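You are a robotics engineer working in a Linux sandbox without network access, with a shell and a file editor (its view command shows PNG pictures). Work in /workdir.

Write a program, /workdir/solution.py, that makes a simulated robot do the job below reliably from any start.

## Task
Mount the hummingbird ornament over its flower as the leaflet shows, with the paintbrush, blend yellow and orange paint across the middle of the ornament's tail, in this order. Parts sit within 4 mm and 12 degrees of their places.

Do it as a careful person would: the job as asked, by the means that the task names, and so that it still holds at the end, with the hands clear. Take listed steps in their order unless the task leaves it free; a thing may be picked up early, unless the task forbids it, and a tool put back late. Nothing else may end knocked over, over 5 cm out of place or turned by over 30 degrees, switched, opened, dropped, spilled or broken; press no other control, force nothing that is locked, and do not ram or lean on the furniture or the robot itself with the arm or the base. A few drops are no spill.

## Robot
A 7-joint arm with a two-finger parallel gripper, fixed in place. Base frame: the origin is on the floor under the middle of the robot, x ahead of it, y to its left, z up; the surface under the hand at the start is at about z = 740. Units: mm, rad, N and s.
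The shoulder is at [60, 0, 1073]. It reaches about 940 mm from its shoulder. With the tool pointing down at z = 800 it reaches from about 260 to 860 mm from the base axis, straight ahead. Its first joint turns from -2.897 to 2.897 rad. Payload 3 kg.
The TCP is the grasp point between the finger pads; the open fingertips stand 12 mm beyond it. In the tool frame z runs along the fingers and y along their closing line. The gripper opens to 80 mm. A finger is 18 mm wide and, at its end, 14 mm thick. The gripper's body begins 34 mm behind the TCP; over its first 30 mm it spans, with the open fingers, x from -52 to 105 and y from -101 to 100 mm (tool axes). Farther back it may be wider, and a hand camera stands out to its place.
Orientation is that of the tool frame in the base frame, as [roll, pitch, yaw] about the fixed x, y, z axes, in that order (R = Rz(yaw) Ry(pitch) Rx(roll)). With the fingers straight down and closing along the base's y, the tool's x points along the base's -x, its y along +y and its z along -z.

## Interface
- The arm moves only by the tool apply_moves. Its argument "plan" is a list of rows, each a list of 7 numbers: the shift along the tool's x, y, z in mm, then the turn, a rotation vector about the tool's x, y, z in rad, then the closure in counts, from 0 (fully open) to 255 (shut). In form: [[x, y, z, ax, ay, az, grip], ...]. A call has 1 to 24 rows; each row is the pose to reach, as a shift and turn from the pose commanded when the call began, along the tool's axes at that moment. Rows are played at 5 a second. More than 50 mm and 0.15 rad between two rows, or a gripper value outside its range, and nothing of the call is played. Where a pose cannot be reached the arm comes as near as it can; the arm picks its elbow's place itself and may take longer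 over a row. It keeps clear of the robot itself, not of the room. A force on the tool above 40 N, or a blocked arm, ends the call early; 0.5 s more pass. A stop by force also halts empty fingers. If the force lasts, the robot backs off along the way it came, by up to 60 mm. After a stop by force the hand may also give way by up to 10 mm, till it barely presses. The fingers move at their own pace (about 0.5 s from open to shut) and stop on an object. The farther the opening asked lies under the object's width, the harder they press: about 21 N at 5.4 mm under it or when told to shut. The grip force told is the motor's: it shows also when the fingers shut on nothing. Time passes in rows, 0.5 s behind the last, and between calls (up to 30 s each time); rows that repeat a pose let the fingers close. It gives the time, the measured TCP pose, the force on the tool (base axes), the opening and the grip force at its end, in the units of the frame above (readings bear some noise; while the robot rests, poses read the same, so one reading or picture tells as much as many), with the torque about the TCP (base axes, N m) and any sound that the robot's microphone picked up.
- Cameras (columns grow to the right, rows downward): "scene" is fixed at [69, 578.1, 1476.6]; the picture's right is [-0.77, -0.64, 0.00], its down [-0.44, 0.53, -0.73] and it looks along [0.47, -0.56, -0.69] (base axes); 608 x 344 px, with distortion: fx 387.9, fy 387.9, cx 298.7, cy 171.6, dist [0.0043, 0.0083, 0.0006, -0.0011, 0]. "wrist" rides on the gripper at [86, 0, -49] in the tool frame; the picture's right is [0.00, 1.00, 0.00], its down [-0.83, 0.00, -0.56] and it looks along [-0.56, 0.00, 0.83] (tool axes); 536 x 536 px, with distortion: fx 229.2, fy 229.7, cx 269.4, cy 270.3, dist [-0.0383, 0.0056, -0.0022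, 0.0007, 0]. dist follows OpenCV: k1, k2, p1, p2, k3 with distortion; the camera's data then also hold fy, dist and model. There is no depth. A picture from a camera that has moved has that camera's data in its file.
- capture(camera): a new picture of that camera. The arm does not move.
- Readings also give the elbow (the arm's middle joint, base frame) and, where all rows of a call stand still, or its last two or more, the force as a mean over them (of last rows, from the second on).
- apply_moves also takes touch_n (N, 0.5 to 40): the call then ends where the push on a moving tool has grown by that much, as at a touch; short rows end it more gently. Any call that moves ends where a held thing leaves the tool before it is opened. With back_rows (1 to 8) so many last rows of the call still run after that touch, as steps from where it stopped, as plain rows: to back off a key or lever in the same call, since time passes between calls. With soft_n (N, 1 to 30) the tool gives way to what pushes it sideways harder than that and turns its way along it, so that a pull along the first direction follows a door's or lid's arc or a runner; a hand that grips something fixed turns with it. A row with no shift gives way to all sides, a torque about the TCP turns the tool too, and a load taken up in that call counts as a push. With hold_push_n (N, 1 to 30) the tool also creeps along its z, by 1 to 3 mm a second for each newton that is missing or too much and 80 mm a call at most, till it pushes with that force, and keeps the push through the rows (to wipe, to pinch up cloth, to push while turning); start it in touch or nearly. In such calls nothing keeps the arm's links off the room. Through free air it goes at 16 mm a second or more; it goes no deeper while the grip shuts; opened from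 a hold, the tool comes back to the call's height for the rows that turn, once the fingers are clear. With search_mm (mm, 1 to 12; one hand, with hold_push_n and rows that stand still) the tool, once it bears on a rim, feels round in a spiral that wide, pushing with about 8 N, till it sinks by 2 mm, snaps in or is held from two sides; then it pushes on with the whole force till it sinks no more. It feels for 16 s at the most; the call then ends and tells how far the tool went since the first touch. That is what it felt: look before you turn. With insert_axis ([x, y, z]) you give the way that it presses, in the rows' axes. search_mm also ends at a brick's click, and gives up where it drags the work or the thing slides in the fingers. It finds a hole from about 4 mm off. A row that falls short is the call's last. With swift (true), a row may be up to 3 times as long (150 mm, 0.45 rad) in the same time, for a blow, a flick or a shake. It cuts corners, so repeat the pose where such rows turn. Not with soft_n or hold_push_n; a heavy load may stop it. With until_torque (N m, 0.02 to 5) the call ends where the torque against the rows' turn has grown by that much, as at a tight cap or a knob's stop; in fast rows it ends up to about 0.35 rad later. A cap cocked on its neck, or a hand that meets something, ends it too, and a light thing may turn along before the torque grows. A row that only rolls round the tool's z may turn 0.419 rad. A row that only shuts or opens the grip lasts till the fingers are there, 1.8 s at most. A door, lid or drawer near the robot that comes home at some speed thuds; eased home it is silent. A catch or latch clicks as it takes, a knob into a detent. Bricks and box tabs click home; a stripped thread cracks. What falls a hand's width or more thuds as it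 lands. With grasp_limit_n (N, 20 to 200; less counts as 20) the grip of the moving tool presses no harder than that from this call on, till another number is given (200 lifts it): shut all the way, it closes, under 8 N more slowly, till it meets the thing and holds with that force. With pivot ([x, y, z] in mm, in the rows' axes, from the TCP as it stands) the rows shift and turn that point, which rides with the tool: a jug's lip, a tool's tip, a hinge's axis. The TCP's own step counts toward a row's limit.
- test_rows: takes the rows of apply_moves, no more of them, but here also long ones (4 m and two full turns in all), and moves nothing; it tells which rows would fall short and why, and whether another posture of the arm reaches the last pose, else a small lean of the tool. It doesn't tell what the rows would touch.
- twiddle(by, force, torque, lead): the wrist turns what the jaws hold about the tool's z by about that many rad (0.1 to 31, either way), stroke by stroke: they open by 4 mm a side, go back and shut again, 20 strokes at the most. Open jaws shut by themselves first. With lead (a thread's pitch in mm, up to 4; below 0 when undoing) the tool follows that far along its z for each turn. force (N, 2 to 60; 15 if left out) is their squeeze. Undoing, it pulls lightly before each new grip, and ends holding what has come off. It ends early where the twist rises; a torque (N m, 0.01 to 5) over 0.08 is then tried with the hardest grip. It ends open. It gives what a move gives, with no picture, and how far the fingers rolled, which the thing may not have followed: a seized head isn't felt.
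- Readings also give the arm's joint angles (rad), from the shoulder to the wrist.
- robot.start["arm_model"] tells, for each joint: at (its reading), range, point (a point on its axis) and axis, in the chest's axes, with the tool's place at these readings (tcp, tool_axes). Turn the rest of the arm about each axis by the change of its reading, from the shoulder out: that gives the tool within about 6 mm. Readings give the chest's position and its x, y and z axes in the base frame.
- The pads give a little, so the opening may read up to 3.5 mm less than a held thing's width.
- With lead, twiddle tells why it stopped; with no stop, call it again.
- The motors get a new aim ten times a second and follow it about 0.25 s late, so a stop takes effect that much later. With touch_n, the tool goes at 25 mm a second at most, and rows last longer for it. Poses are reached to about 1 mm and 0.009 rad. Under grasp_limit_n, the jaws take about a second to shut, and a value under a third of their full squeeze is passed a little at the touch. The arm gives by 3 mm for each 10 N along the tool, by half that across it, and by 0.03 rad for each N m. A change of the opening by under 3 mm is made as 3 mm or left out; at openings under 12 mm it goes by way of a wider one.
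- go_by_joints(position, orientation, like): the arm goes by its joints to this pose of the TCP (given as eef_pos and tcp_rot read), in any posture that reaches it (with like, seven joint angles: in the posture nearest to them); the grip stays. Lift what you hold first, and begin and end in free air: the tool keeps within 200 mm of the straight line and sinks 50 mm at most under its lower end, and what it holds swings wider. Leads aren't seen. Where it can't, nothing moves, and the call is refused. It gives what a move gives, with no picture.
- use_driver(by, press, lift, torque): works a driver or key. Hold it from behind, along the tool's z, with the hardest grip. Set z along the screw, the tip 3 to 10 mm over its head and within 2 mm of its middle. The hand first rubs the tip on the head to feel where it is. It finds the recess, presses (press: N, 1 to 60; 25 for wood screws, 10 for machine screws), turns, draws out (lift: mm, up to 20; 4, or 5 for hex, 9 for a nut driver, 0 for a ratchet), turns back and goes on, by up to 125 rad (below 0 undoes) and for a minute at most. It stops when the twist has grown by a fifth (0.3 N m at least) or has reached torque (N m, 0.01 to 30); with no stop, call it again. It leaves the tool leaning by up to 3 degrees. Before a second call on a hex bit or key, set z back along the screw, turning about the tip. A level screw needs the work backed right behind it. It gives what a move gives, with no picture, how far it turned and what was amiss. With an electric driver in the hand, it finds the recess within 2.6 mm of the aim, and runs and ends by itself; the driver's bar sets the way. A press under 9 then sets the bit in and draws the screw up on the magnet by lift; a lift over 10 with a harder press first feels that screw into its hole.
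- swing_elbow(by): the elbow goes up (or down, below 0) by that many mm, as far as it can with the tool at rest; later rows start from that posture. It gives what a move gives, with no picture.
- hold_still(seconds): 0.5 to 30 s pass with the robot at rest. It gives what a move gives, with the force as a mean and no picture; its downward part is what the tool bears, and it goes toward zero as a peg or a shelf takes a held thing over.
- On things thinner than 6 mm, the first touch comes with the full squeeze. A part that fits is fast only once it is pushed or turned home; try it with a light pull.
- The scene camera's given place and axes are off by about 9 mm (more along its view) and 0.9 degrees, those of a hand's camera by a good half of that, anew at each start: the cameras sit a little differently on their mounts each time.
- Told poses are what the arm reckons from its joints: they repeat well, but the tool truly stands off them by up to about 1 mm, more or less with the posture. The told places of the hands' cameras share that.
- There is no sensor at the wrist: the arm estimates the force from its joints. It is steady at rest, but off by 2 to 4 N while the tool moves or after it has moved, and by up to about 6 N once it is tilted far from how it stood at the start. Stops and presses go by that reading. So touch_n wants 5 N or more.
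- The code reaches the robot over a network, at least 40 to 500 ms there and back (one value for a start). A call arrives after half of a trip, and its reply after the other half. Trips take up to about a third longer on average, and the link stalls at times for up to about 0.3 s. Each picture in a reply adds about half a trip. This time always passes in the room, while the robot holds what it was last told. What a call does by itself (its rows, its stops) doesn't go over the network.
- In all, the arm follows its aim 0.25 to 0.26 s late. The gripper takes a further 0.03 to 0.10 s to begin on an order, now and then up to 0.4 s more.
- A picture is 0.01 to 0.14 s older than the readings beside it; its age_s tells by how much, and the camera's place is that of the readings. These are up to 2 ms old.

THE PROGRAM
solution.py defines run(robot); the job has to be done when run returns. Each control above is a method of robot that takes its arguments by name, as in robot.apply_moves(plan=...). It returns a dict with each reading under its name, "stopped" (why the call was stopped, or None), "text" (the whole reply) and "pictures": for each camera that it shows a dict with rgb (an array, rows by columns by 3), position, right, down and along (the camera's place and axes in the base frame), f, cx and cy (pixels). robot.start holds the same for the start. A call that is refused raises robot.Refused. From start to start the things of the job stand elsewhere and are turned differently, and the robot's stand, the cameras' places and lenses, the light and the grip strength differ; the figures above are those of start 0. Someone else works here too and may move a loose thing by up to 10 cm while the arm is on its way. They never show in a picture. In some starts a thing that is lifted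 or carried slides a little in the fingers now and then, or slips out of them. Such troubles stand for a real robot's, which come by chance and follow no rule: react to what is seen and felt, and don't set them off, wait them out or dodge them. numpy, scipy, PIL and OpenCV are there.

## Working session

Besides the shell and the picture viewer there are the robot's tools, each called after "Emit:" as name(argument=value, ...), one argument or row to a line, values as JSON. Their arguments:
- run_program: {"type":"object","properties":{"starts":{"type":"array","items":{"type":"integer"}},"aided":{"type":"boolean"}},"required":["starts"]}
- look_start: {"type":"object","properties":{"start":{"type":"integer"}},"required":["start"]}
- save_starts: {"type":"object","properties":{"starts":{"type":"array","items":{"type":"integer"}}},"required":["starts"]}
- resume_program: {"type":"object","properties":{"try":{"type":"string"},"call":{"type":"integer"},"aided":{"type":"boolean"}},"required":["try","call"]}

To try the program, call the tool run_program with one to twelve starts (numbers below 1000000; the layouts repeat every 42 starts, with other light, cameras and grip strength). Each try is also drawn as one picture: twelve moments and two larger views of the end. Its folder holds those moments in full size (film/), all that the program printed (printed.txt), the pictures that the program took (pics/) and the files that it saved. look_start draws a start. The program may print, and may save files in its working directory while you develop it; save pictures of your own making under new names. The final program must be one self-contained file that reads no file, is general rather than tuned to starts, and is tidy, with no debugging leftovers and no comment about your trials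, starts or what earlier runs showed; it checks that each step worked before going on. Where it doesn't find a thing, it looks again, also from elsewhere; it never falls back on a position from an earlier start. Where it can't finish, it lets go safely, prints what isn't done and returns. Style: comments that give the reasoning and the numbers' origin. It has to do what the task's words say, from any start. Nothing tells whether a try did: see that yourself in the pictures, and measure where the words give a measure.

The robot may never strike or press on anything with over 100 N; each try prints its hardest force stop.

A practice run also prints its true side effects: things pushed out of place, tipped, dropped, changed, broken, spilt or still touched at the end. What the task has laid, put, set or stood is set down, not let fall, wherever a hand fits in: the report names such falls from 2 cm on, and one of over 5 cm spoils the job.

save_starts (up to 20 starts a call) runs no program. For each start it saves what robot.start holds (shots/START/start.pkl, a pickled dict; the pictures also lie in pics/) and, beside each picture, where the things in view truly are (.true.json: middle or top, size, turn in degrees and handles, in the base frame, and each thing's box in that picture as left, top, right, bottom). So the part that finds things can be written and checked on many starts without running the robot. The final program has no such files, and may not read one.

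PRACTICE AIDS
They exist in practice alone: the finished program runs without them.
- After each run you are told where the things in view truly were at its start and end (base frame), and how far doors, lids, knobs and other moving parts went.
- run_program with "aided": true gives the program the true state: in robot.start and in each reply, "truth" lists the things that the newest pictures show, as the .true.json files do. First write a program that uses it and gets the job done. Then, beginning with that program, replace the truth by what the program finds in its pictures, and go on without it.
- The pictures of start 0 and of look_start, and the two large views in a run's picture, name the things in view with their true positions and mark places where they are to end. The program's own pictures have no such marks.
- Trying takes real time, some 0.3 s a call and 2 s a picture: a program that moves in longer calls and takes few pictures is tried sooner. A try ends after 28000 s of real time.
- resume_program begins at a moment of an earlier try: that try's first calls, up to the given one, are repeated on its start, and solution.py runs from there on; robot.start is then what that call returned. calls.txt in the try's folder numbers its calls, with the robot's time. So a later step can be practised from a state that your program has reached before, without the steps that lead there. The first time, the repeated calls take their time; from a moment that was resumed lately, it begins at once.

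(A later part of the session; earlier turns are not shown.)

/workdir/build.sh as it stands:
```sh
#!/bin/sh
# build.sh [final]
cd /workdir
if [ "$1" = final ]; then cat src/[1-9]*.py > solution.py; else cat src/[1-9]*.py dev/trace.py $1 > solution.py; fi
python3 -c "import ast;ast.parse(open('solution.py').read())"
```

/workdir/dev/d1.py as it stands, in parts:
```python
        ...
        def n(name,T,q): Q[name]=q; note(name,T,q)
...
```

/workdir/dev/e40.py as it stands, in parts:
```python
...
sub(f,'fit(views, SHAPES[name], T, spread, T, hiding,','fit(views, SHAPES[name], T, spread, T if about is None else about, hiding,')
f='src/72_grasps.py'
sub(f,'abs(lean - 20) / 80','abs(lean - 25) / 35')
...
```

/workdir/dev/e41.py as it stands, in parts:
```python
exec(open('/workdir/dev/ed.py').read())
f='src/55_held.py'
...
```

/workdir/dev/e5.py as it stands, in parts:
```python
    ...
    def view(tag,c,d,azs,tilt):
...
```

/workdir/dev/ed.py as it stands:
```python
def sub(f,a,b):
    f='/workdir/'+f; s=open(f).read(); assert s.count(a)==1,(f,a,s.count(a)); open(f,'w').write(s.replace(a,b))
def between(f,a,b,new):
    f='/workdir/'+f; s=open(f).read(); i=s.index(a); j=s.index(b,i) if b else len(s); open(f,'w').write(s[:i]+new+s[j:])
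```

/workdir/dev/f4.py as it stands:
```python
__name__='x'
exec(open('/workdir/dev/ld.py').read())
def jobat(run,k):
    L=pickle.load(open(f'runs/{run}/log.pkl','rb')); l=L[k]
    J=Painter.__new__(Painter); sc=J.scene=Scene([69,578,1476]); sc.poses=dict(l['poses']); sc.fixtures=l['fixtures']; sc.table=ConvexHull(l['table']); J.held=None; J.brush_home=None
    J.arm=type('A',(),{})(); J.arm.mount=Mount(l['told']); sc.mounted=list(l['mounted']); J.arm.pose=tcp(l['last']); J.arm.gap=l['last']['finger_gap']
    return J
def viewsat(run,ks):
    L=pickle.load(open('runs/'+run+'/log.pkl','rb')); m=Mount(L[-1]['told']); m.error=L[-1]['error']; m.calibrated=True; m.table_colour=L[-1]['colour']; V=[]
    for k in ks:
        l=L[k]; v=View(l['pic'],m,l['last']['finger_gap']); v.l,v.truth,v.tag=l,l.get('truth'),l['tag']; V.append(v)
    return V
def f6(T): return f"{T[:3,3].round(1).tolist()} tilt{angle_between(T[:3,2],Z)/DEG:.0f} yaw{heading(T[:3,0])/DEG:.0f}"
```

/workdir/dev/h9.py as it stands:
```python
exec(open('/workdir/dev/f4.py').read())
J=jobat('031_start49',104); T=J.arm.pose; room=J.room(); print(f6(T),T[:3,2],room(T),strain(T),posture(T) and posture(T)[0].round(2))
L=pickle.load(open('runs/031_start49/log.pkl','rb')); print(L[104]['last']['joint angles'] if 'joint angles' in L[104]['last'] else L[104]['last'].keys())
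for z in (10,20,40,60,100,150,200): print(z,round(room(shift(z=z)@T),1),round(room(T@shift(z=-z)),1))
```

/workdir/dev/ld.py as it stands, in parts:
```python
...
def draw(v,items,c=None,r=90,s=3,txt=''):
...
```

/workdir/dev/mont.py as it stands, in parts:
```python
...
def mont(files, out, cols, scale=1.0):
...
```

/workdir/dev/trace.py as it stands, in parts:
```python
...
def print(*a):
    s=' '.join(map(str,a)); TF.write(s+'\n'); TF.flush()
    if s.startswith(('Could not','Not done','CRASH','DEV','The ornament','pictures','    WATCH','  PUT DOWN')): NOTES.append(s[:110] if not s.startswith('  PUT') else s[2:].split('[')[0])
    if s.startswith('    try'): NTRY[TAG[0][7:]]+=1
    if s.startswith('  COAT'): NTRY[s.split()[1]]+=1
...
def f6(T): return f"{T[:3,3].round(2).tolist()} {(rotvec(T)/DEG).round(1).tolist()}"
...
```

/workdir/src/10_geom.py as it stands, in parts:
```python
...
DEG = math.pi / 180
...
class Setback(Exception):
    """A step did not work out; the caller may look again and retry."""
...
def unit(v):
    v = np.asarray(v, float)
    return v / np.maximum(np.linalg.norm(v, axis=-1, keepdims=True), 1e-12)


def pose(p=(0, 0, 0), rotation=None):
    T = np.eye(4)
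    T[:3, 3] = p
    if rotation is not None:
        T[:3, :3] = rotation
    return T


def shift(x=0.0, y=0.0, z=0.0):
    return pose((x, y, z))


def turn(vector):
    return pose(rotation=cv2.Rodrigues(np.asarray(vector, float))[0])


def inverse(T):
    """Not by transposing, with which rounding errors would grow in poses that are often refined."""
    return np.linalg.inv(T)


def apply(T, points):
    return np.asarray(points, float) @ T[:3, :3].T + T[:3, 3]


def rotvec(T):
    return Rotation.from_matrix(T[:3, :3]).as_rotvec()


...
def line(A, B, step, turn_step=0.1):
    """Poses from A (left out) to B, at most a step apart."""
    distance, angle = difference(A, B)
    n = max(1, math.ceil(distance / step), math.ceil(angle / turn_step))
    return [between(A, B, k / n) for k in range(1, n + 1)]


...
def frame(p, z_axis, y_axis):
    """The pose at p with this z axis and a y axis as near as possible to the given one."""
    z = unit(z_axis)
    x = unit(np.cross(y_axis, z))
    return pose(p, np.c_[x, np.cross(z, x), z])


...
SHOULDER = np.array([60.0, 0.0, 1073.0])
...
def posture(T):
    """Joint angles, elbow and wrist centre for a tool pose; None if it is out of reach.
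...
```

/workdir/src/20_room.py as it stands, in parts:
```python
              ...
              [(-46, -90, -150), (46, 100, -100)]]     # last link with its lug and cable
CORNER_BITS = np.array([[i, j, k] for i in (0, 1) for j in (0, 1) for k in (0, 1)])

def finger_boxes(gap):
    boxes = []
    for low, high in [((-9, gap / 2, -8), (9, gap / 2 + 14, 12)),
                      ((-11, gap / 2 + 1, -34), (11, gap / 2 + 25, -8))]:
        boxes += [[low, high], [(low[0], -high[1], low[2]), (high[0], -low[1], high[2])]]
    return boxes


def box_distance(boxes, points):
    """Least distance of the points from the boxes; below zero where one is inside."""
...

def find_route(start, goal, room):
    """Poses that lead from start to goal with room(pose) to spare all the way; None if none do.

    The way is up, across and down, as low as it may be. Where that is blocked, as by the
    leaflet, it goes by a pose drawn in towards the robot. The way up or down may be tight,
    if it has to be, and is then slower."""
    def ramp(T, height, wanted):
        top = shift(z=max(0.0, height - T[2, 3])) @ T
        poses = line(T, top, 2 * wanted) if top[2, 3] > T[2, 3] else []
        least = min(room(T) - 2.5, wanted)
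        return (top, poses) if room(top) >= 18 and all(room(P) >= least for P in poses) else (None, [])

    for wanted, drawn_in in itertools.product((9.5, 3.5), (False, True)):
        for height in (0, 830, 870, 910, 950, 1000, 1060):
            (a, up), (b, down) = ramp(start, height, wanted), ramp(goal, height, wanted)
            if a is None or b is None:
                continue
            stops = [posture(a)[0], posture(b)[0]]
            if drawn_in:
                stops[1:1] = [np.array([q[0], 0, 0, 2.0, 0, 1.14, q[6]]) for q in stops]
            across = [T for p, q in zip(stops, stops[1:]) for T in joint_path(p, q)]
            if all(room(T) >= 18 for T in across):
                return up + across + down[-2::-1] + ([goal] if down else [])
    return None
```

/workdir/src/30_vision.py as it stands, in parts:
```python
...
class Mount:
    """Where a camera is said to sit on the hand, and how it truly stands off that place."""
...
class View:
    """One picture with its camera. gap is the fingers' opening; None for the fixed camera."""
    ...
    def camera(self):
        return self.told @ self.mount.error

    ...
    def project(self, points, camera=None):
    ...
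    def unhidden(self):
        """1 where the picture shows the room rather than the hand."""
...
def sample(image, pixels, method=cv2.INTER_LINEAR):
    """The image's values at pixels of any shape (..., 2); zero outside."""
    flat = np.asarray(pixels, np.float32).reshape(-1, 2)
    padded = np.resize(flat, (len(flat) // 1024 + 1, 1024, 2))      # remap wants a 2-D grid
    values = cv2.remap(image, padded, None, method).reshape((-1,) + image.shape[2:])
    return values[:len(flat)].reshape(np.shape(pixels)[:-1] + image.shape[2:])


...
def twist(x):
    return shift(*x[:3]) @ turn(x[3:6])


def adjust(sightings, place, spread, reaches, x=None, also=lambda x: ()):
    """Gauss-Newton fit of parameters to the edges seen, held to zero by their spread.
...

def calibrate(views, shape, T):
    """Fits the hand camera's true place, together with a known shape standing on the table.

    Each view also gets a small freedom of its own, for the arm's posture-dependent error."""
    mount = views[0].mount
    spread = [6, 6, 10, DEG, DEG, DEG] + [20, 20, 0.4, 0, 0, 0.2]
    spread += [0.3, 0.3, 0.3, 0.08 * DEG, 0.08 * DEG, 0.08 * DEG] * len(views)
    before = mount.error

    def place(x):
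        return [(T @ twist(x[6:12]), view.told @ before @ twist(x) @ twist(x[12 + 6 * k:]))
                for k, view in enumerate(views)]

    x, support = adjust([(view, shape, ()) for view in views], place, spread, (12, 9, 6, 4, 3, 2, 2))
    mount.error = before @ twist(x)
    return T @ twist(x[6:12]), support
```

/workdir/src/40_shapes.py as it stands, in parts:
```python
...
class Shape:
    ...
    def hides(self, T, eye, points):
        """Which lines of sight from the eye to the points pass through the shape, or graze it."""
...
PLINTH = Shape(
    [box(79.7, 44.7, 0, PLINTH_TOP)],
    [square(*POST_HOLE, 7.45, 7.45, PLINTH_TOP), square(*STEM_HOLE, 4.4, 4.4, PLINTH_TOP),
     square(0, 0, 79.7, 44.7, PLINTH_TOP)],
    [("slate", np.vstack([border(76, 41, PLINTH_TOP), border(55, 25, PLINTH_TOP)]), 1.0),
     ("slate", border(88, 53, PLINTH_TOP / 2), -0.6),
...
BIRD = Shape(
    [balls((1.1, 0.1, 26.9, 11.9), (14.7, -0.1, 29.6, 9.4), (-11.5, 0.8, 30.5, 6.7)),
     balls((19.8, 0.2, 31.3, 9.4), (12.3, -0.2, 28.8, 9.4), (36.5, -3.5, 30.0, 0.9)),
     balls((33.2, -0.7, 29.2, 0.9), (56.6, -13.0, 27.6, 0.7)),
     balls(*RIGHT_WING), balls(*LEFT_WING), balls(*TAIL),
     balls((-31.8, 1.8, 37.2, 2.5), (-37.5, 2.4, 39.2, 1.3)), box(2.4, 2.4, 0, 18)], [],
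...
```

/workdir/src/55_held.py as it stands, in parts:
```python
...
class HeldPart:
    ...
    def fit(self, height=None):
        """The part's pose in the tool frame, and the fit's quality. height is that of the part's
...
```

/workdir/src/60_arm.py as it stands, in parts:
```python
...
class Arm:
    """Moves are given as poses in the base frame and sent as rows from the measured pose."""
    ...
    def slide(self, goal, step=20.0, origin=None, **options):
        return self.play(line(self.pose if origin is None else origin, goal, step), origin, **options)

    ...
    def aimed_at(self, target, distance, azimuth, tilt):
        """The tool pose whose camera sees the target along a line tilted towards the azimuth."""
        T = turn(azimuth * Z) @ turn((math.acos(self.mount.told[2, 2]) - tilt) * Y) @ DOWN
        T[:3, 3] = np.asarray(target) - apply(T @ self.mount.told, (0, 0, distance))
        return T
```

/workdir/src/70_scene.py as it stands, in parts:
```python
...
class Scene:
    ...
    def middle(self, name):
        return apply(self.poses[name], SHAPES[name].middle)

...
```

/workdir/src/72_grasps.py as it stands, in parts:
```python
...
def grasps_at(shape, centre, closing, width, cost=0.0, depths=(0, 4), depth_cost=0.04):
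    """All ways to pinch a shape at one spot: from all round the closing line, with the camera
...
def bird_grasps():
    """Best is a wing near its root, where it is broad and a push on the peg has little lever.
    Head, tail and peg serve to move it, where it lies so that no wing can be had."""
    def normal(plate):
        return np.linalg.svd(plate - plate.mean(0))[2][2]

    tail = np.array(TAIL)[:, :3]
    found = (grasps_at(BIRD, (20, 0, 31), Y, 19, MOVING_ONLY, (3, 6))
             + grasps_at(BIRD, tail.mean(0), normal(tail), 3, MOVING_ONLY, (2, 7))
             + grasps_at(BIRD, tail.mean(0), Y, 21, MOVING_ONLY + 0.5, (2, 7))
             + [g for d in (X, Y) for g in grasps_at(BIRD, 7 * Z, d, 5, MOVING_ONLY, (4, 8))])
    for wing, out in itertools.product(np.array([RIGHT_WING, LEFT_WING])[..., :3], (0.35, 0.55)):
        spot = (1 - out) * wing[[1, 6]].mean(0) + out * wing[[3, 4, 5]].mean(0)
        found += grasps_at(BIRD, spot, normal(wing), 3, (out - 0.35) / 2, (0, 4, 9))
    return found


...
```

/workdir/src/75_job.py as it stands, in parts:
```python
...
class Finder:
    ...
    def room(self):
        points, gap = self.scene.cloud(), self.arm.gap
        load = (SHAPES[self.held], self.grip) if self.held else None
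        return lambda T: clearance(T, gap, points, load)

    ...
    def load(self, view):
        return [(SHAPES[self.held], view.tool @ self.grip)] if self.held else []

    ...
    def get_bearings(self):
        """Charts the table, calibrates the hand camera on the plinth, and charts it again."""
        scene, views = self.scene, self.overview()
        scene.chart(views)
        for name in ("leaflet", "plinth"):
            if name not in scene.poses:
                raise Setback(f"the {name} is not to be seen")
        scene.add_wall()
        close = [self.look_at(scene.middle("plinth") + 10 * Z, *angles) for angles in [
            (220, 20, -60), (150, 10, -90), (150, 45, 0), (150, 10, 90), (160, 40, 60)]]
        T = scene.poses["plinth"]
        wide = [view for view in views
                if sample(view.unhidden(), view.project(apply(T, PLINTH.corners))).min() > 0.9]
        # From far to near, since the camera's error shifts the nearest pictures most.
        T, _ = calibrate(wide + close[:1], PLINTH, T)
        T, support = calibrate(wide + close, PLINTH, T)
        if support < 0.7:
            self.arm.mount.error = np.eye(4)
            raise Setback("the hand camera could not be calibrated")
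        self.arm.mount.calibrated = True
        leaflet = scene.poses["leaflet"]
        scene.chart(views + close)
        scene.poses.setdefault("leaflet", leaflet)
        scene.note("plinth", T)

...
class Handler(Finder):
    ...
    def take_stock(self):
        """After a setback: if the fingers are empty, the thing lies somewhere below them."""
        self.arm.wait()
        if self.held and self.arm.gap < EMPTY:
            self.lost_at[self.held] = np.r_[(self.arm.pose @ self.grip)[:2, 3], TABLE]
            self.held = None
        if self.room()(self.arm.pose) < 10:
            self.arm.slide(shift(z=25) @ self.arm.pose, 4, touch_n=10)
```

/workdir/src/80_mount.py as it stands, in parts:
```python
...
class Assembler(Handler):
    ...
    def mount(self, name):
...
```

View /workdir/dev/a.png

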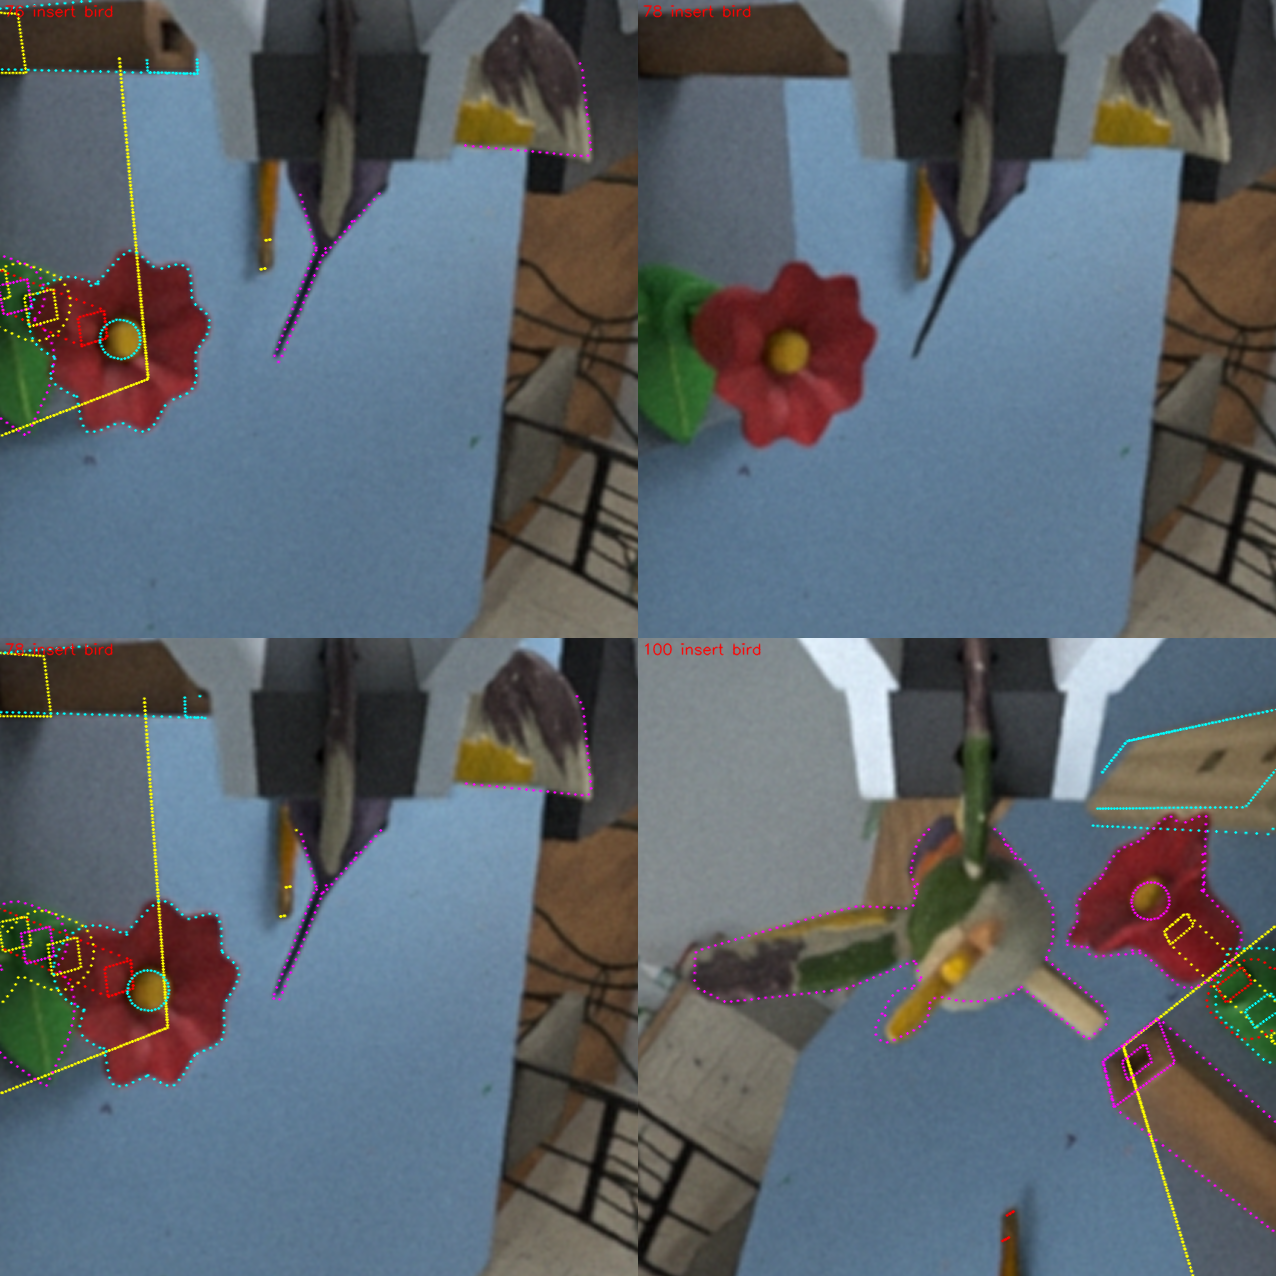

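```bash
cd /workdir; sed -n '/^class Shape/,/^def /p' src/40_shapes.py | head -50; cat > dev/h10.py <<'E'
exec(open('/workdir/dev/f4.py').read())
import glob
EYE=np.array([86,0,-49.])
for f in sorted(glob.glob('runs/0[23]*/trace.txt')):
    if f<'runs/022': continue
    tr=open(f).read()
    for m in re.finditer(r'take bird #\d+ at (\[.*?\]) z (\[.*?\]) y (\[.*?\])\n(?:    #.*\n)*  insert bird #\d+ (.*)\n((?:    .*\n)*)',tr):
        tool=frame(*[eval(m.group(i)) for i in (1,2,3)]); tries=re.findall(r'try #\d+ .*?\] (IN|rim)',m.group(5))
        tip=apply(inverse(tool),2*Z); d=box_distance(finger_boxes(3.2),np.linspace(EYE,tip,60))
        own=BIRD.hides(np.eye(4),apply(tool,EYE),np.array([2*Z+4*unit(apply(tool,EYE)*(1,1,0))]))
        print(f[5:-10],m.group(4),'finger %.1f'%d,'body',own,len(tries),tries[-1:] )
E
python3 dev/h10.py
```

```text
class Shape:
    """Convex pieces, marks (outlines on faces that look along +z) and colour patches.

    A patch is (colour class, points, weight); one of negative weight lies just outside the
    thing, where its colour has to end. The first patch has the thing's main colour. outlined
    limits the fitted outline to so many of the pieces. solids are the pieces as they are felt,
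    where that differs from their looks."""

    def __init__(self, pieces, marks=(), patches=(), spacing=5.0, outlined=None, solids=None):
        self.pieces = [piece[ConvexHull(piece).vertices] for piece in pieces]
        self.solids = solids or self.pieces
        self.marks, self.patches, self.outlined = marks, patches, outlined or len(pieces)
        self.colour = patches[0][0] if patches else None
        self.corners = np.vstack(self.pieces)
        self.boxes = np.array([(piece.min(0), piece.max(0)) for piece in self.pieces])
        self.middle = (self.corners.min(0) + self.corners.max(0)) / 2
        self.radius = np.linalg.norm(self.corners - self.middle, axis=1).max()
        self.planes, cloud = [], [self.corners]
        for piece in self.pieces:
            hull = ConvexHull(piece)
            self.planes.append(hull.equations)
            for triangle in piece[hull.simplices]:
                longest = np.linalg.norm(triangle - np.roll(triangle, 1, 0), axis=1).max()
                n = math.ceil(1.5 * longest / spacing)
                i, j = np.triu_indices(n + 1)
                cloud.append(np.c_[i, j - i, n - j] @ triangle / n)
        self.cloud = thinned(np.vstack(cloud), spacing)

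    def hides(self, T, eye, points):
        """Which lines of sight from the eye to the points pass through the shape, or graze it."""
        eye, sight = apply(inverse(T), eye), (points - eye) @ T[:3, :3]
        length = np.linalg.norm(sight, axis=1)
        hidden = np.zeros(len(points), bool)
        if (np.linalg.norm(np.cross(sight, self.middle - eye), axis=1) > (self.radius + 2) * length).all():
            return hidden
        for planes in self.planes:
            rate = sight @ planes[:, :3].T + 1e-9
            crossing = (1.0 - planes[:, :3] @ eye - planes[:, 3]) / rate
            entry = np.where(rate < 0, crossing, 0).max(1)
            # The last 3 mm do not count, so that a thing is not hidden by what it stands on.
            hidden |= entry < np.minimum(np.where(rate > 0, crossing, 1).min(1), 1 - 3 / length)
        return hidden


PLINTH_TOP, POST_LENGTH, STEM_LENGTH, LEAF_HEIGHT = 20.0, 90.0, 68.0, 13.0
POST_HOLE, STEM_HOLE = (-35.0, 5.0), (31.0, -8.0)
PLINTH = Shape(
    [box(79.7, 44.7, 0, PLINTH_TOP)],
    [square(*POST_HOLE, 7.45, 7.45, PLINTH_TOP), square(*STEM_HOLE, 4.4, 4.4, PLINTH_TOP),
     square(0, 0, 79.7, 44.7, PLINTH_TOP)],
027_start56 [(0.4, 0)] finger 4.8 body [False] 1 ['IN']
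027_start73 [(0.4, 0)] finger 19.4 body [False] 1 ['IN']
027_start74 [(np.float64(1.6), 0)] finger -3.2 body [False] 1 ['IN']
027_start78 [(0.4, 0)] finger 4.8 body [False] 1 ['IN']
027_start82 [(0.4, 0)] finger 23.6 body [False] 1 ['IN']
027_start95 [(0.4, 0)] finger 10.0 body [False] 1 ['IN']
028_start130 [(0.6, 0)] finger 19.4 body [False] 2 ['IN']
028_start133 [(0.5, 0)] finger 32.9 body [False] 1 ['IN']
028_start164 [(0.5, 0)] finger -2.2 body [False] 1 ['IN']
028_start165 [(1.9, 0)] finger -3.5 body [False] 2 ['IN']
028_start75 [(0.4, 0)] finger 14.8 body [False] 3 ['IN']
028_start95 [(0.4, 0)] finger 10.0 body [False] 1 ['IN']
031_start120 [(0.4, 0)] finger 4.8 body [False] 1 ['IN']
031_start127 [(0.7, 0)] finger 14.8 body [False] 3 ['IN']
031_start164 [(0.5, 0)] finger -2.2 body [False] 1 ['IN']
031_start49 [(0.8, 0)] finger -2.9 body [False] 14 ['rim']
031_start49 [(0.7, 0)] finger 27.4 body [False] 1 ['IN']
031_start51 [(0.4, 0)] finger 19.4 body [False] 2 ['IN']
031_start66 [(0.6, 0)] finger 9.1 body [False] 2 ['IN']
031_start69 [(0.6, 0)] finger 30.6 body [False] 1 ['IN']
```

```bash
cd /workdir; cat > dev/e42.py <<'E'
exec(open('/workdir/dev/ed.py').read())
f='src/20_room.py'
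sub(f,'''def find_route(start, goal, room):''','''def raised(T, rise):
    """The pose so much higher: straight up or, with the arm stretched, swung up at the shoulder."""
    if posture(shift(z=rise) @ T) is not None:
        return shift(z=rise) @ T
    axis = np.cross(T[:3, 3] - SHOULDER, Z)
    return pose(SHOULDER) @ turn(rise * axis / (axis @ axis)) @ pose(-SHOULDER) @ T


def find_route(start, goal, room):''')
sub(f,"top = shift(z=max(0.0, height - T[2, 3])) @ T","top = raised(T, max(0.0, height - T[2, 3]))")
sub(f,"poses = line(T, top, 2 * wanted) if top[2, 3] > T[2, 3] else []","poses = line(T, top, 2 * wanted) if height > T[2, 3] else []")
f='src/75_job.py'
sub(f,'''        if self.room()(self.arm.pose) < 10:
            self.arm.slide(shift(z=25) @ self.arm.pose, 4, touch_n=10)''','''        room, here = self.room(), self.arm.pose
        if room(here) < 18:     # routes need that much; the better way out is up or back along the fingers
            self.arm.slide(max([raised(here, 25), here @ shift(z=-25)], key=room), 4, touch_n=10)''')
f='src/72_grasps.py'
sub(f,'''        found += grasps_at(BIRD, spot, normal(wing), 3, (out - 0.35) / 2, (0, 4, 9))
''','''        for grasp in grasps_at(BIRD, spot, normal(wing), 3, (out - 0.35) / 2, (0, 4, 9)):
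            sight = np.linspace(HAND_CAMERA, inverse(grasp.tool)[:3, 3], 50)
            found.append(grasp._replace(cost=grasp.cost + (box_distance(finger_boxes(3), sight) < 2)))
''')
sub(f,'''    """Best is a wing near its root, where it is broad and a push on the peg has little lever.
    Head, tail and peg serve to move it, where it lies so that no wing can be had."""''','''    """Best is a wing near its root, where it is broad and a push on the peg has little lever, and
    so that no finger hides the peg from the camera. Head, tail and peg serve to move the bird,
    where it lies so that no wing can be had."""''')
f='src/20_room.py'
sub(f,"CORNER_BITS =","HAND_CAMERA = (86, 0, -49)\nCORNER_BITS =")
E
python3 dev/e42.py; ./build.sh; cat >> dev/h9.py <<'E'
for z in (0,20,60,100): print(z,round(room(raised(T,z)),1),raised(T,z)[:3,3])
goal=J.arm.__class__ and Arm.aimed_at(J.arm,J.scene.middle('plinth'),380,0,0.3); r=find_route(T,goal,room); print(r and len(r))
for k in range(10): print(k,L[k]['tag'],[(x['centre'],x['yaw']) for x in L[k]['truth'] if x['name']=='slate plinth'],'plinth' in L[k]['poses'] and f6(L[k]['poses']['plinth']))
E
python3 dev/h9.py | tail -15
```

```text
0 7.2 [701.5  28.5 892.4]
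20 13.5 [706.81  28.74 912.48]
60 31.5 [715.54  29.12 953.1 ]
100 53.7 [721.72  29.4  994.18]
19
0 survey [([657.0, 83.0, 750.0], 82.0)] False
1 survey [([657.0, 83.0, 750.0], 82.0)] False
2 survey [([657.0, 83.0, 750.0], 82.0)] False
3 survey [([657.0, 83.0, 750.0], 82.0)] False
4 plinth [([657.0, 83.0, 750.0], 82.0)] [660.3, 83.3, 740.0] tilt0 yaw82
5 plinth [([657.0, 83.0, 750.0], 82.0)] [660.3, 83.3, 740.0] tilt0 yaw82
6 plinth [([657.0, 83.0, 750.0], 82.0)] [660.3, 83.3, 740.0] tilt0 yaw82
7 plinth [([657.0, 83.0, 750.0], 82.0)] [660.3, 83.3, 740.0] tilt0 yaw82
8 plinth [([657.0, 83.0, 750.0], 82.0)] [660.3, 83.3, 740.0] tilt0 yaw82
9 survey [([657.0, 83.0, 750.0], 82.0)] [660.3, 83.3, 740.0] tilt0 yaw82
```

```bash
cd /workdir; cat > dev/h11.py <<'E'
exec(open('/workdir/dev/f4.py').read())
run=sys.argv[1]; L=pickle.load(open('runs/'+run+'/log.pkl','rb')); n=[k for k,l in enumerate(L) if l['tag']=='plinth'][0]
m=Mount(L[n+4]['told']); m.table_colour=L[-1]['colour']; V=[View(l['pic'],m,l['last']['finger_gap']) for l in L[:n+5]]
views,close=V[:n],V[n:]; T=L[n]['poses']['plinth']
wide=[v for v in views if sample(v.unhidden(),v.project(apply(T,PLINTH.corners))).min()>0.9]
T,s=calibrate(wide+close[:1],PLINTH,T); print(len(wide),round(s,2),m.error[:3,3].round(1),(rotvec(m.error)/DEG).round(2))
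for _ in range(3):
    T,s=calibrate(wide+close,PLINTH,T); print(round(s,2),m.error[:3,3].round(1),(rotvec(m.error)/DEG).round(2),[round(float(fit([v],PLINTH,T,[1e-3]*6,reaches=(2,))[1]),2) for v in close])
print(L[-1]['error'][:3,3].round(1),(rotvec(L[-1]['error'])/DEG).round(2))
mont([draw(v,[(PLINTH,T)],c=(268,300),r=235,s=0.85) for v in wide+close],'dev/a.png',3,1)
E
python3 dev/h11.py 031_start49
```

```text
1 0.92 [-0.8  8.7  4.6] [-0.19 -1.1  -0.43]
0.53 [3.1 7.6 1.6] [-0.31 -1.39 -0.4 ] [0.04, 0.31, 0.09, 0.14, 0.02]
0.54 [ 3.1  7.5 -0.2] [-0.02 -1.31 -0.29] [0.08, 0.36, 0.06, 0.13, 0.02]
0.54 [ 3.   8.  -1.3] [ 0.04 -1.29 -0.27] [0.08, 0.37, 0.04, 0.15, 0.02]
[ 3.9 -2.6 -0.5] [ 0.16 -0.59 -0.07]
```

View /workdir/dev/a.png

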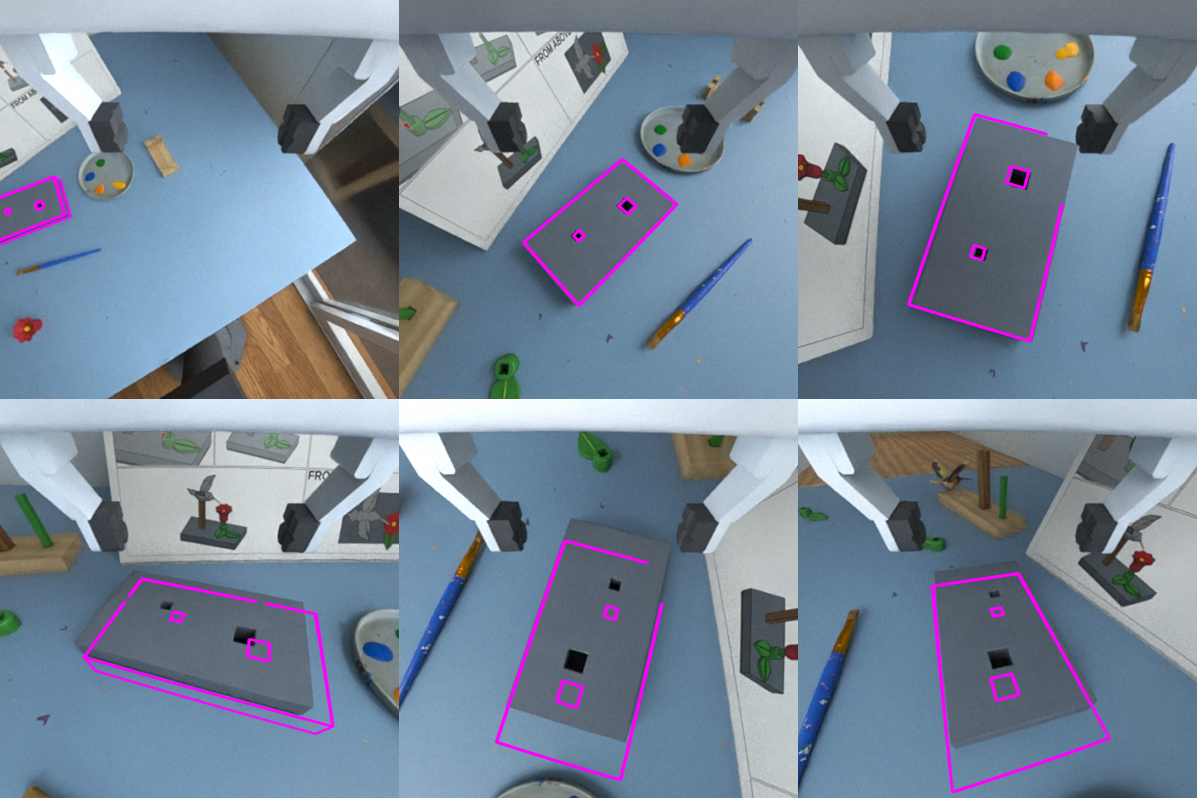

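```bash
cd /workdir; cat > dev/h12.py <<'E'
exec(open('/workdir/dev/f4.py').read())
run=sys.argv[1]; L=pickle.load(open('runs/'+run+'/log.pkl','rb')); n=[k for k,l in enumerate(L) if l['tag']=='plinth'][0]
m=Mount(L[n+4]['told']); m.table_colour=L[-1]['colour']; V=[View(l['pic'],m,l['last']['finger_gap']) for l in L[:n+5]]
views,close=V[:n],V[n:]; T0=L[n]['poses']['plinth']
wide=[v for v in views if sample(v.unhidden(),v.project(apply(T0,PLINTH.corners))).min()>0.9]; s=f'{run:13s} w{len(wide)}'
for stages in ([wide+close[:1],wide+close],[wide+close,wide+close],[wide+close[:1]+close[3:4],wide+close]):
    m.error=np.eye(4); T=T0
    for vs in stages: T,q=calibrate(vs,PLINTH,T)
    s+=f' | {q:.2f} {m.error[:3,3].round(1)}'
print(s)
E
ls -d runs/031* runs/028* runs/027* | sed 's#runs/##' | xargs -P2 -n1 python3 dev/h12.py 2>&1 | sort
```

```text
027_start56   w4 | 0.93 [  2.8   0.8 -11.4] | 0.93 [  2.8   0.8 -11.4] | 0.94 [  2.8   0.8 -11.4]
027_start66   w3 | 0.93 [-0.4  1.1  6. ] | 0.93 [-0.4  0.9  6.3] | 0.93 [-0.4  1.   6.1]
027_start73   w4 | 0.95 [-0.2  3.3  7.9] | 0.95 [-0.2  3.3  8. ] | 0.95 [-0.2  3.3  8. ]
027_start74   w4 | 0.89 [-5.6 -1.4 -7. ] | 0.89 [-5.6 -1.6 -6.6] | 0.89 [-5.6 -1.4 -7. ]
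027_start75   w3 | 0.88 [-2.9 -1.  -1.7] | 0.88 [-2.9 -1.  -1.6] | 0.88 [-2.9 -1.  -1.7]
027_start78   w3 | 0.93 [ 2.1  7.6 -1.3] | 0.93 [ 2.1  7.6 -1.4] | 0.93 [ 2.1  7.6 -1.3]
027_start82   w5 | 0.92 [-2.9  1.1 -5.8] | 0.92 [-2.9  1.1 -5.7] | 0.92 [-2.9  1.2 -5.8]
027_start95   w4 | 0.89 [ 2.7 -0.9  2.3] | 0.89 [ 2.8 -1.1  2.7] | 0.89 [ 2.8 -0.9  2.3]
028_start127  w4 | 0.94 [ -3.3   3.7 -10.8] | 0.94 [ -3.3   3.8 -11. ] | 0.94 [ -3.3   3.7 -10.8]
028_start130  w4 | 0.91 [-1.5 -1.2 -5.6] | 0.91 [-1.5 -1.2 -5.7] | 0.91 [-1.5 -1.2 -5.6]
028_start133  w1 | 0.89 [-1.5  3.2  5.7] | 0.91 [-1.6  2.8  4.7] | 0.89 [-1.5  3.1  5.7]
028_start164  w2 | 0.98 [3.9 0.4 0.7] | 0.98 [3.9 0.4 0.7] | 0.97 [3.9 0.3 0.7]
028_start165  w4 | 0.93 [2.8 3.5 6.3] | 0.94 [2.8 3.6 6.3] | 0.93 [2.8 3.5 6.4]
028_start66   w3 | 0.94 [-0.3  1.2  6. ] | 0.94 [-0.3  1.   6.3] | 0.94 [-0.3  1.1  6.1]
028_start75   w3 | 0.89 [-2.9 -1.2 -1.6] | 0.88 [-2.9 -1.3 -1.4] | 0.88 [-2.9 -1.2 -1.6]
028_start95   w4 | 0.87 [ 3.4 -0.4  3. ] | 0.94 [ 2.5 -1.   1.4] | 0.94 [ 2.5 -1.   1.4]
031_start120  w4 | 0.93 [ 5.5  4.7 -4.6] | 0.93 [ 5.5  4.8 -4.7] | 0.93 [ 5.5  4.7 -4.6]
031_start127  w4 | 0.94 [ -3.3   3.9 -10.8] | 0.94 [ -3.3   3.9 -11. ] | 0.94 [ -3.3   3.9 -10.8]
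031_start164  w2 | 0.98 [3.8 0.4 0.7] | 0.98 [3.8 0.4 0.7] | 0.98 [3.8 0.4 0.7]
031_start49   w1 | 0.53 [3.1 7.6 1.6] | 0.89 [ 4.6 -2.7  0.1] | 0.89 [ 4.6 -2.6 -0.3]
031_start51   w3 | 0.94 [ 0.1 -0.1 -6.3] | 0.94 [ 0.2 -0.1 -6.2] | 0.94 [ 0.2 -0.1 -6.2]
031_start66   w3 | 0.94 [-0.4  1.   6.2] | 0.94 [-0.4  0.8  6.5] | 0.94 [-0.4  0.9  6.2]
031_start69   w3 | 0.92 [-0.7 -0.7  0.2] | 0.94 [-0.4 -1.8 -0.4] | 0.94 [-0.4 -1.8 -0.5]
031_start95   w4 | 0.90 [ 2.6 -0.5  2.2] | 0.93 [ 2.4 -0.8  1.8] | 0.93 [ 2.4 -0.8  1.7]
```

```bash
cd /workdir; python3 - <<'E'
s=open('dev/h12.py').read()
s=s[:s.index('for stages')]+'''rng=np.random.default_rng(0); m.error=np.eye(4); T=T0; best=None
import time; t=time.time()
for k in range(7):
    if k>=2: m.error=best[2]@shift(*rng.normal(size=3)*1.5); T=best[1]
    T,q=calibrate(wide+close,PLINTH,T); s+=f' | {q:.3f} '+' '.join(f'{x:.1f}' for x in m.error[:3,3])
    if best is None or q>best[0]: best=(q,T,m.error)
print(s,round(time.time()-t))
'''
open('dev/h13.py','w').write(s)
E
echo 027_start95 028_start95 031_start95 027_start74 027_start75 028_start133 031_start69 031_start49 028_start130 027_start82 031_start120 031_start66| xargs -P2 -n1 python3 dev/h13.py 2>&1 | sort
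```

```text
027_start74   w4 | 0.808 -4.4 -1.4 -6.0 | 0.896 -5.6 -1.7 -6.6 | 0.895 -5.6 -1.7 -6.6 | 0.896 -5.6 -1.7 -6.6 | 0.897 -5.6 -1.7 -6.6 | 0.897 -5.6 -1.7 -6.7 | 0.897 -5.6 -1.7 -6.7 23
027_start75   w3 | 0.884 -3.0 -1.0 -1.7 | 0.879 -2.9 -1.0 -1.6 | 0.880 -2.9 -1.0 -1.6 | 0.881 -2.9 -1.0 -1.6 | 0.880 -2.9 -1.0 -1.6 | 0.880 -2.9 -1.0 -1.6 | 0.879 -2.9 -1.0 -1.6 19
027_start82   w5 | 0.915 -2.9 1.1 -5.8 | 0.915 -3.0 1.1 -5.6 | 0.914 -3.0 1.0 -5.5 | 0.916 -3.0 1.0 -5.5 | 0.914 -3.0 1.0 -5.5 | 0.915 -2.9 1.0 -5.5 | 0.915 -3.0 1.0 -5.5 20
027_start95   w4 | 0.893 2.7 -0.9 2.3 | 0.893 2.7 -1.1 2.7 | 0.891 2.7 -1.2 2.9 | 0.892 2.7 -1.2 2.9 | 0.873 3.4 -0.6 4.5 | 0.892 2.7 -1.2 2.9 | 0.927 2.6 -1.5 2.3 20
028_start130  w4 | 0.913 -1.5 -1.2 -5.6 | 0.913 -1.4 -1.2 -5.7 | 0.915 -1.4 -1.2 -5.7 | 0.916 -1.4 -1.1 -5.8 | 0.913 -1.4 -1.1 -5.9 | 0.914 -1.5 -1.1 -5.9 | 0.911 -1.4 -1.1 -5.9 17
028_start133  w1 | 0.910 -1.6 2.8 4.7 | 0.909 -1.6 2.8 4.7 | 0.892 -1.5 3.1 5.7 | 0.908 -1.6 2.8 4.7 | 0.894 -1.5 3.1 5.7 | 0.909 -1.6 2.8 4.7 | 0.908 -1.6 2.8 4.7 15
028_start95   w4 | 0.943 2.5 -1.0 1.4 | 0.945 2.5 -1.0 1.4 | 0.944 2.5 -1.0 1.3 | 0.945 2.5 -0.9 1.3 | 0.877 3.4 -0.0 3.4 | 0.947 2.5 -0.9 1.3 | 0.946 2.5 -0.9 1.3 21
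031_start120  w4 | 0.936 5.4 4.7 -4.6 | 0.937 5.5 4.8 -4.8 | 0.937 5.5 4.9 -4.9 | 0.936 5.5 4.9 -5.0 | 0.937 5.5 4.9 -5.0 | 0.936 5.5 4.9 -5.1 | 0.938 5.5 4.9 -5.1 20
031_start49   w1 | 0.895 4.5 -2.6 -0.3 | 0.892 4.6 -2.8 0.1 | 0.892 4.6 -2.8 0.1 | 0.890 4.6 -2.7 0.1 | 0.893 4.6 -2.8 0.1 | 0.890 4.5 -2.7 0.1 | 0.890 4.6 -2.8 0.1 15
031_start66   w3 | 0.940 -0.4 1.0 6.2 | 0.939 -0.4 0.8 6.5 | 0.941 -0.4 0.8 6.5 | 0.940 -0.4 0.7 6.7 | 0.940 -0.4 0.7 6.7 | 0.940 -0.4 0.7 6.7 | 0.939 -0.4 0.7 6.7 14
031_start69   w3 | 0.939 -0.4 -1.8 -0.5 | 0.940 -0.4 -1.8 -0.4 | 0.938 -0.4 -1.8 -0.4 | 0.938 -0.4 -1.8 -0.4 | 0.938 -0.4 -1.8 -0.4 | 0.939 -0.4 -1.8 -0.4 | 0.935 -0.4 -1.8 -0.4 25
031_start95   w4 | 0.933 2.4 -0.8 1.7 | 0.934 2.4 -0.8 1.8 | 0.932 2.4 -0.9 1.9 | 0.933 2.4 -0.9 1.9 | 0.900 2.6 -0.5 2.4 | 0.933 2.4 -0.9 1.9 | 0.935 2.4 -0.9 1.9 23
```

```bash
cd /workdir; cat > dev/e43.py <<'E'
exec(open('/workdir/dev/ed.py').read())
between('src/30_vision.py','def calibrate(',None,'''def calibrate(views, shape, T):
    """Fits the hand camera's true place, together with a known shape standing on the table.

    Each view also gets a small freedom of its own, for the arm's posture-dependent error. Parallel
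    edges are easily taken for each other, so the fit is repeated from all round the best so far."""
    spread = [6, 6, 10, DEG, DEG, DEG] + [20, 20, 0.4, 0, 0, 0.2]
    spread += [0.3, 0.3, 0.3, 0.08 * DEG, 0.08 * DEG, 0.08 * DEG] * len(views)

    def place(x):
        return [(T @ twist(x[6:12]), view.told @ twist(x) @ twist(x[12 + 6 * k:])) for k, view in enumerate(views)]

    x, support = np.zeros(len(spread)), -1.0
    for nudge in np.vstack([np.zeros((2, 3)), 1.5 * np.eye(3), -1.5 * np.eye(3)]):
        start = np.r_[x[:3] + nudge, x[3:12], np.zeros(6 * len(views))]
        found = adjust([(view, shape, ()) for view in views], place, spread, (12, 9, 6, 4, 3, 2, 2), start)
        x, support = max((x, support), found, key=lambda option: option[1])
    return twist(x), T @ twist(x[6:12]), support
''')
between('src/75_job.py','        # From far to near, since','        leaflet = scene.poses','''        error, T, support = calibrate(wide + close, PLINTH, T)
        if support < 0.7:
            raise Setback("the hand camera could not be calibrated")
        self.arm.mount.error, self.arm.mount.calibrated = error, True
''')
s=open('dev/h12.py').read()
open('dev/h12.py','w').write(s[:s.index('for stages')]+"e,T,q=calibrate(wide+close,PLINTH,T0); print(s,round(q,3),e[:3,3].round(1),(rotvec(e)/DEG).round(2))\n")
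E
python3 dev/e43.py; ./build.sh; ls -d runs/031* runs/028* runs/027* | sed 's#runs/##' | xargs -P2 -n1 python3 dev/h12.py 2>&1 | sort -t t -k3; sed -n 7,42p src/30_vision.py
```

```text
031_start120  w4 0.936 [ 5.4  4.7 -4.6] [ 0.32 -0.07  0.35]
028_start127  w4 0.941 [ -3.3   3.7 -10.7] [-0.45 -0.05 -0.47]
031_start127  w4 0.941 [ -3.3   3.9 -10.7] [-0.43 -0.04 -0.47]
028_start130  w4 0.913 [-1.5 -1.2 -5.6] [-0.53  0.73  0.57]
028_start133  w1 0.911 [-1.6  2.8  4.7] [ 0.23 -0.06  0.17]
028_start164  w2 0.977 [3.9 0.4 0.7] [0.16 0.63 0.  ]
031_start164  w2 0.978 [3.8 0.4 0.7] [0.17 0.66 0.05]
028_start165  w4 0.937 [2.7 3.6 6.3] [ 0.1 -0.7 -0.5]
031_start49   w1 0.896 [ 4.5 -2.6 -0.3] [ 0.22 -0.74  0.06]
031_start51   w3 0.945 [ 0.2  0.3 -6.1] [-0.29  0.28  0.27]
027_start56   w4 0.933 [  2.9   0.9 -11.4] [0.37 0.37 0.61]
027_start66   w3 0.932 [-0.4  1.1  6. ] [ 0.22  0.47 -0.4 ]
028_start66   w3 0.937 [-0.3  1.1  6. ] [ 0.24  0.47 -0.41]
031_start66   w3 0.94 [-0.4  1.   6.2] [ 0.18  0.47 -0.4 ]
031_start69   w3 0.94 [-0.4 -1.8 -0.5] [0.39 0.13 0.33]
027_start73   w4 0.938 [-0.2  3.3  7.9] [ 0.44 -0.03 -0.12]
027_start74   w4 0.895 [-5.5 -1.4 -7. ] [-0.17 -0.73 -0.26]
027_start75   w3 0.885 [-3.  -1.  -1.7] [-0.08  0.44  0.54]
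028_start75   w3 0.891 [-2.9 -1.2 -1.6] [-0.11  0.43  0.55]
027_start78   w3 0.919 [ 2.   7.4 -1.3] [ 0.1  -0.11 -0.17]
027_start82   w5 0.916 [-2.9  1.2 -5.8] [-0.3   0.02 -0.12]
027_start95   w4 0.93 [ 2.6 -1.3  1.7] [-0.05 -0.06  0.02]
031_start95   w4 0.933 [ 2.4 -0.8  1.7] [ 0.05 -0.01  0.11]
028_start95   w4 0.945 [ 2.5 -1.   1.4] [0.   0.   0.01]
class Mount:
    """Where a camera is said to sit on the hand, and how it truly stands off that place."""

    def __init__(self, told):
        self.told = told
        self.error = np.eye(4)
        self.calibrated = False
        self.table_colour = None


def told_camera(picture):
    axes = np.c_[picture["right"], picture["down"], picture["along"]]
    return pose(picture["position"], Rotation.from_matrix(axes).as_matrix())


class View:
    """One picture with its camera. gap is the fingers' opening; None for the fixed camera."""

    def __init__(self, picture, mount, gap=None):
        self.rgb = np.asarray(picture["rgb"])
        self.image = cv2.GaussianBlur(self.rgb.astype(np.float32), (0, 0), 0.6)
        self.told, self.mount, self.gap = told_camera(picture), mount, gap
        self.focal = np.array([picture["f"], picture.get("fy", picture["f"])])
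        self.centre = np.array([picture["cx"], picture["cy"]])
        self.dist = np.array(picture.get("dist", np.zeros(5)), float)
        self.maps = {}

    @property
    def camera(self):
        return self.told @ self.mount.error

    @property
    def tool(self):
        """The tool's pose; the camera's told place is steadier than the eef_pos reading."""
        return self.told @ inverse(self.mount.told)
```

```bash
cd /workdir && ls && wc -l src/*.py solution.py && cat build.sh && ls runs | tail -12
```

```text
build.sh
dev
pics
runs
shots
solution.py
src
src_bak27
src_bak28
src_bak29
start0
   175 src/10_geom.py
   120 src/20_room.py
   254 src/30_vision.py
   188 src/40_shapes.py
    51 src/45_stances.py
   218 src/50_colour.py
   161 src/55_held.py
    85 src/60_arm.py
   136 src/70_scene.py
   149 src/72_grasps.py
   359 src/75_job.py
   255 src/80_mount.py
   247 src/85_paint.py
    76 src/90_run.py
  2568 solution.py
  5042 total
#!/bin/sh
# build.sh [final]
cd /workdir
if [ "$1" = final ]; then cat src/[1-9]*.py > solution.py; else cat src/[1-9]*.py dev/trace.py $1 > solution.py; fi
python3 -c "import ast;ast.parse(open('solution.py').read())"
028_start75
028_start95
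029_start164
030_start164
031_start120
031_start127
031_start164
031_start49
031_start51
031_start66
031_start69
031_start95
```

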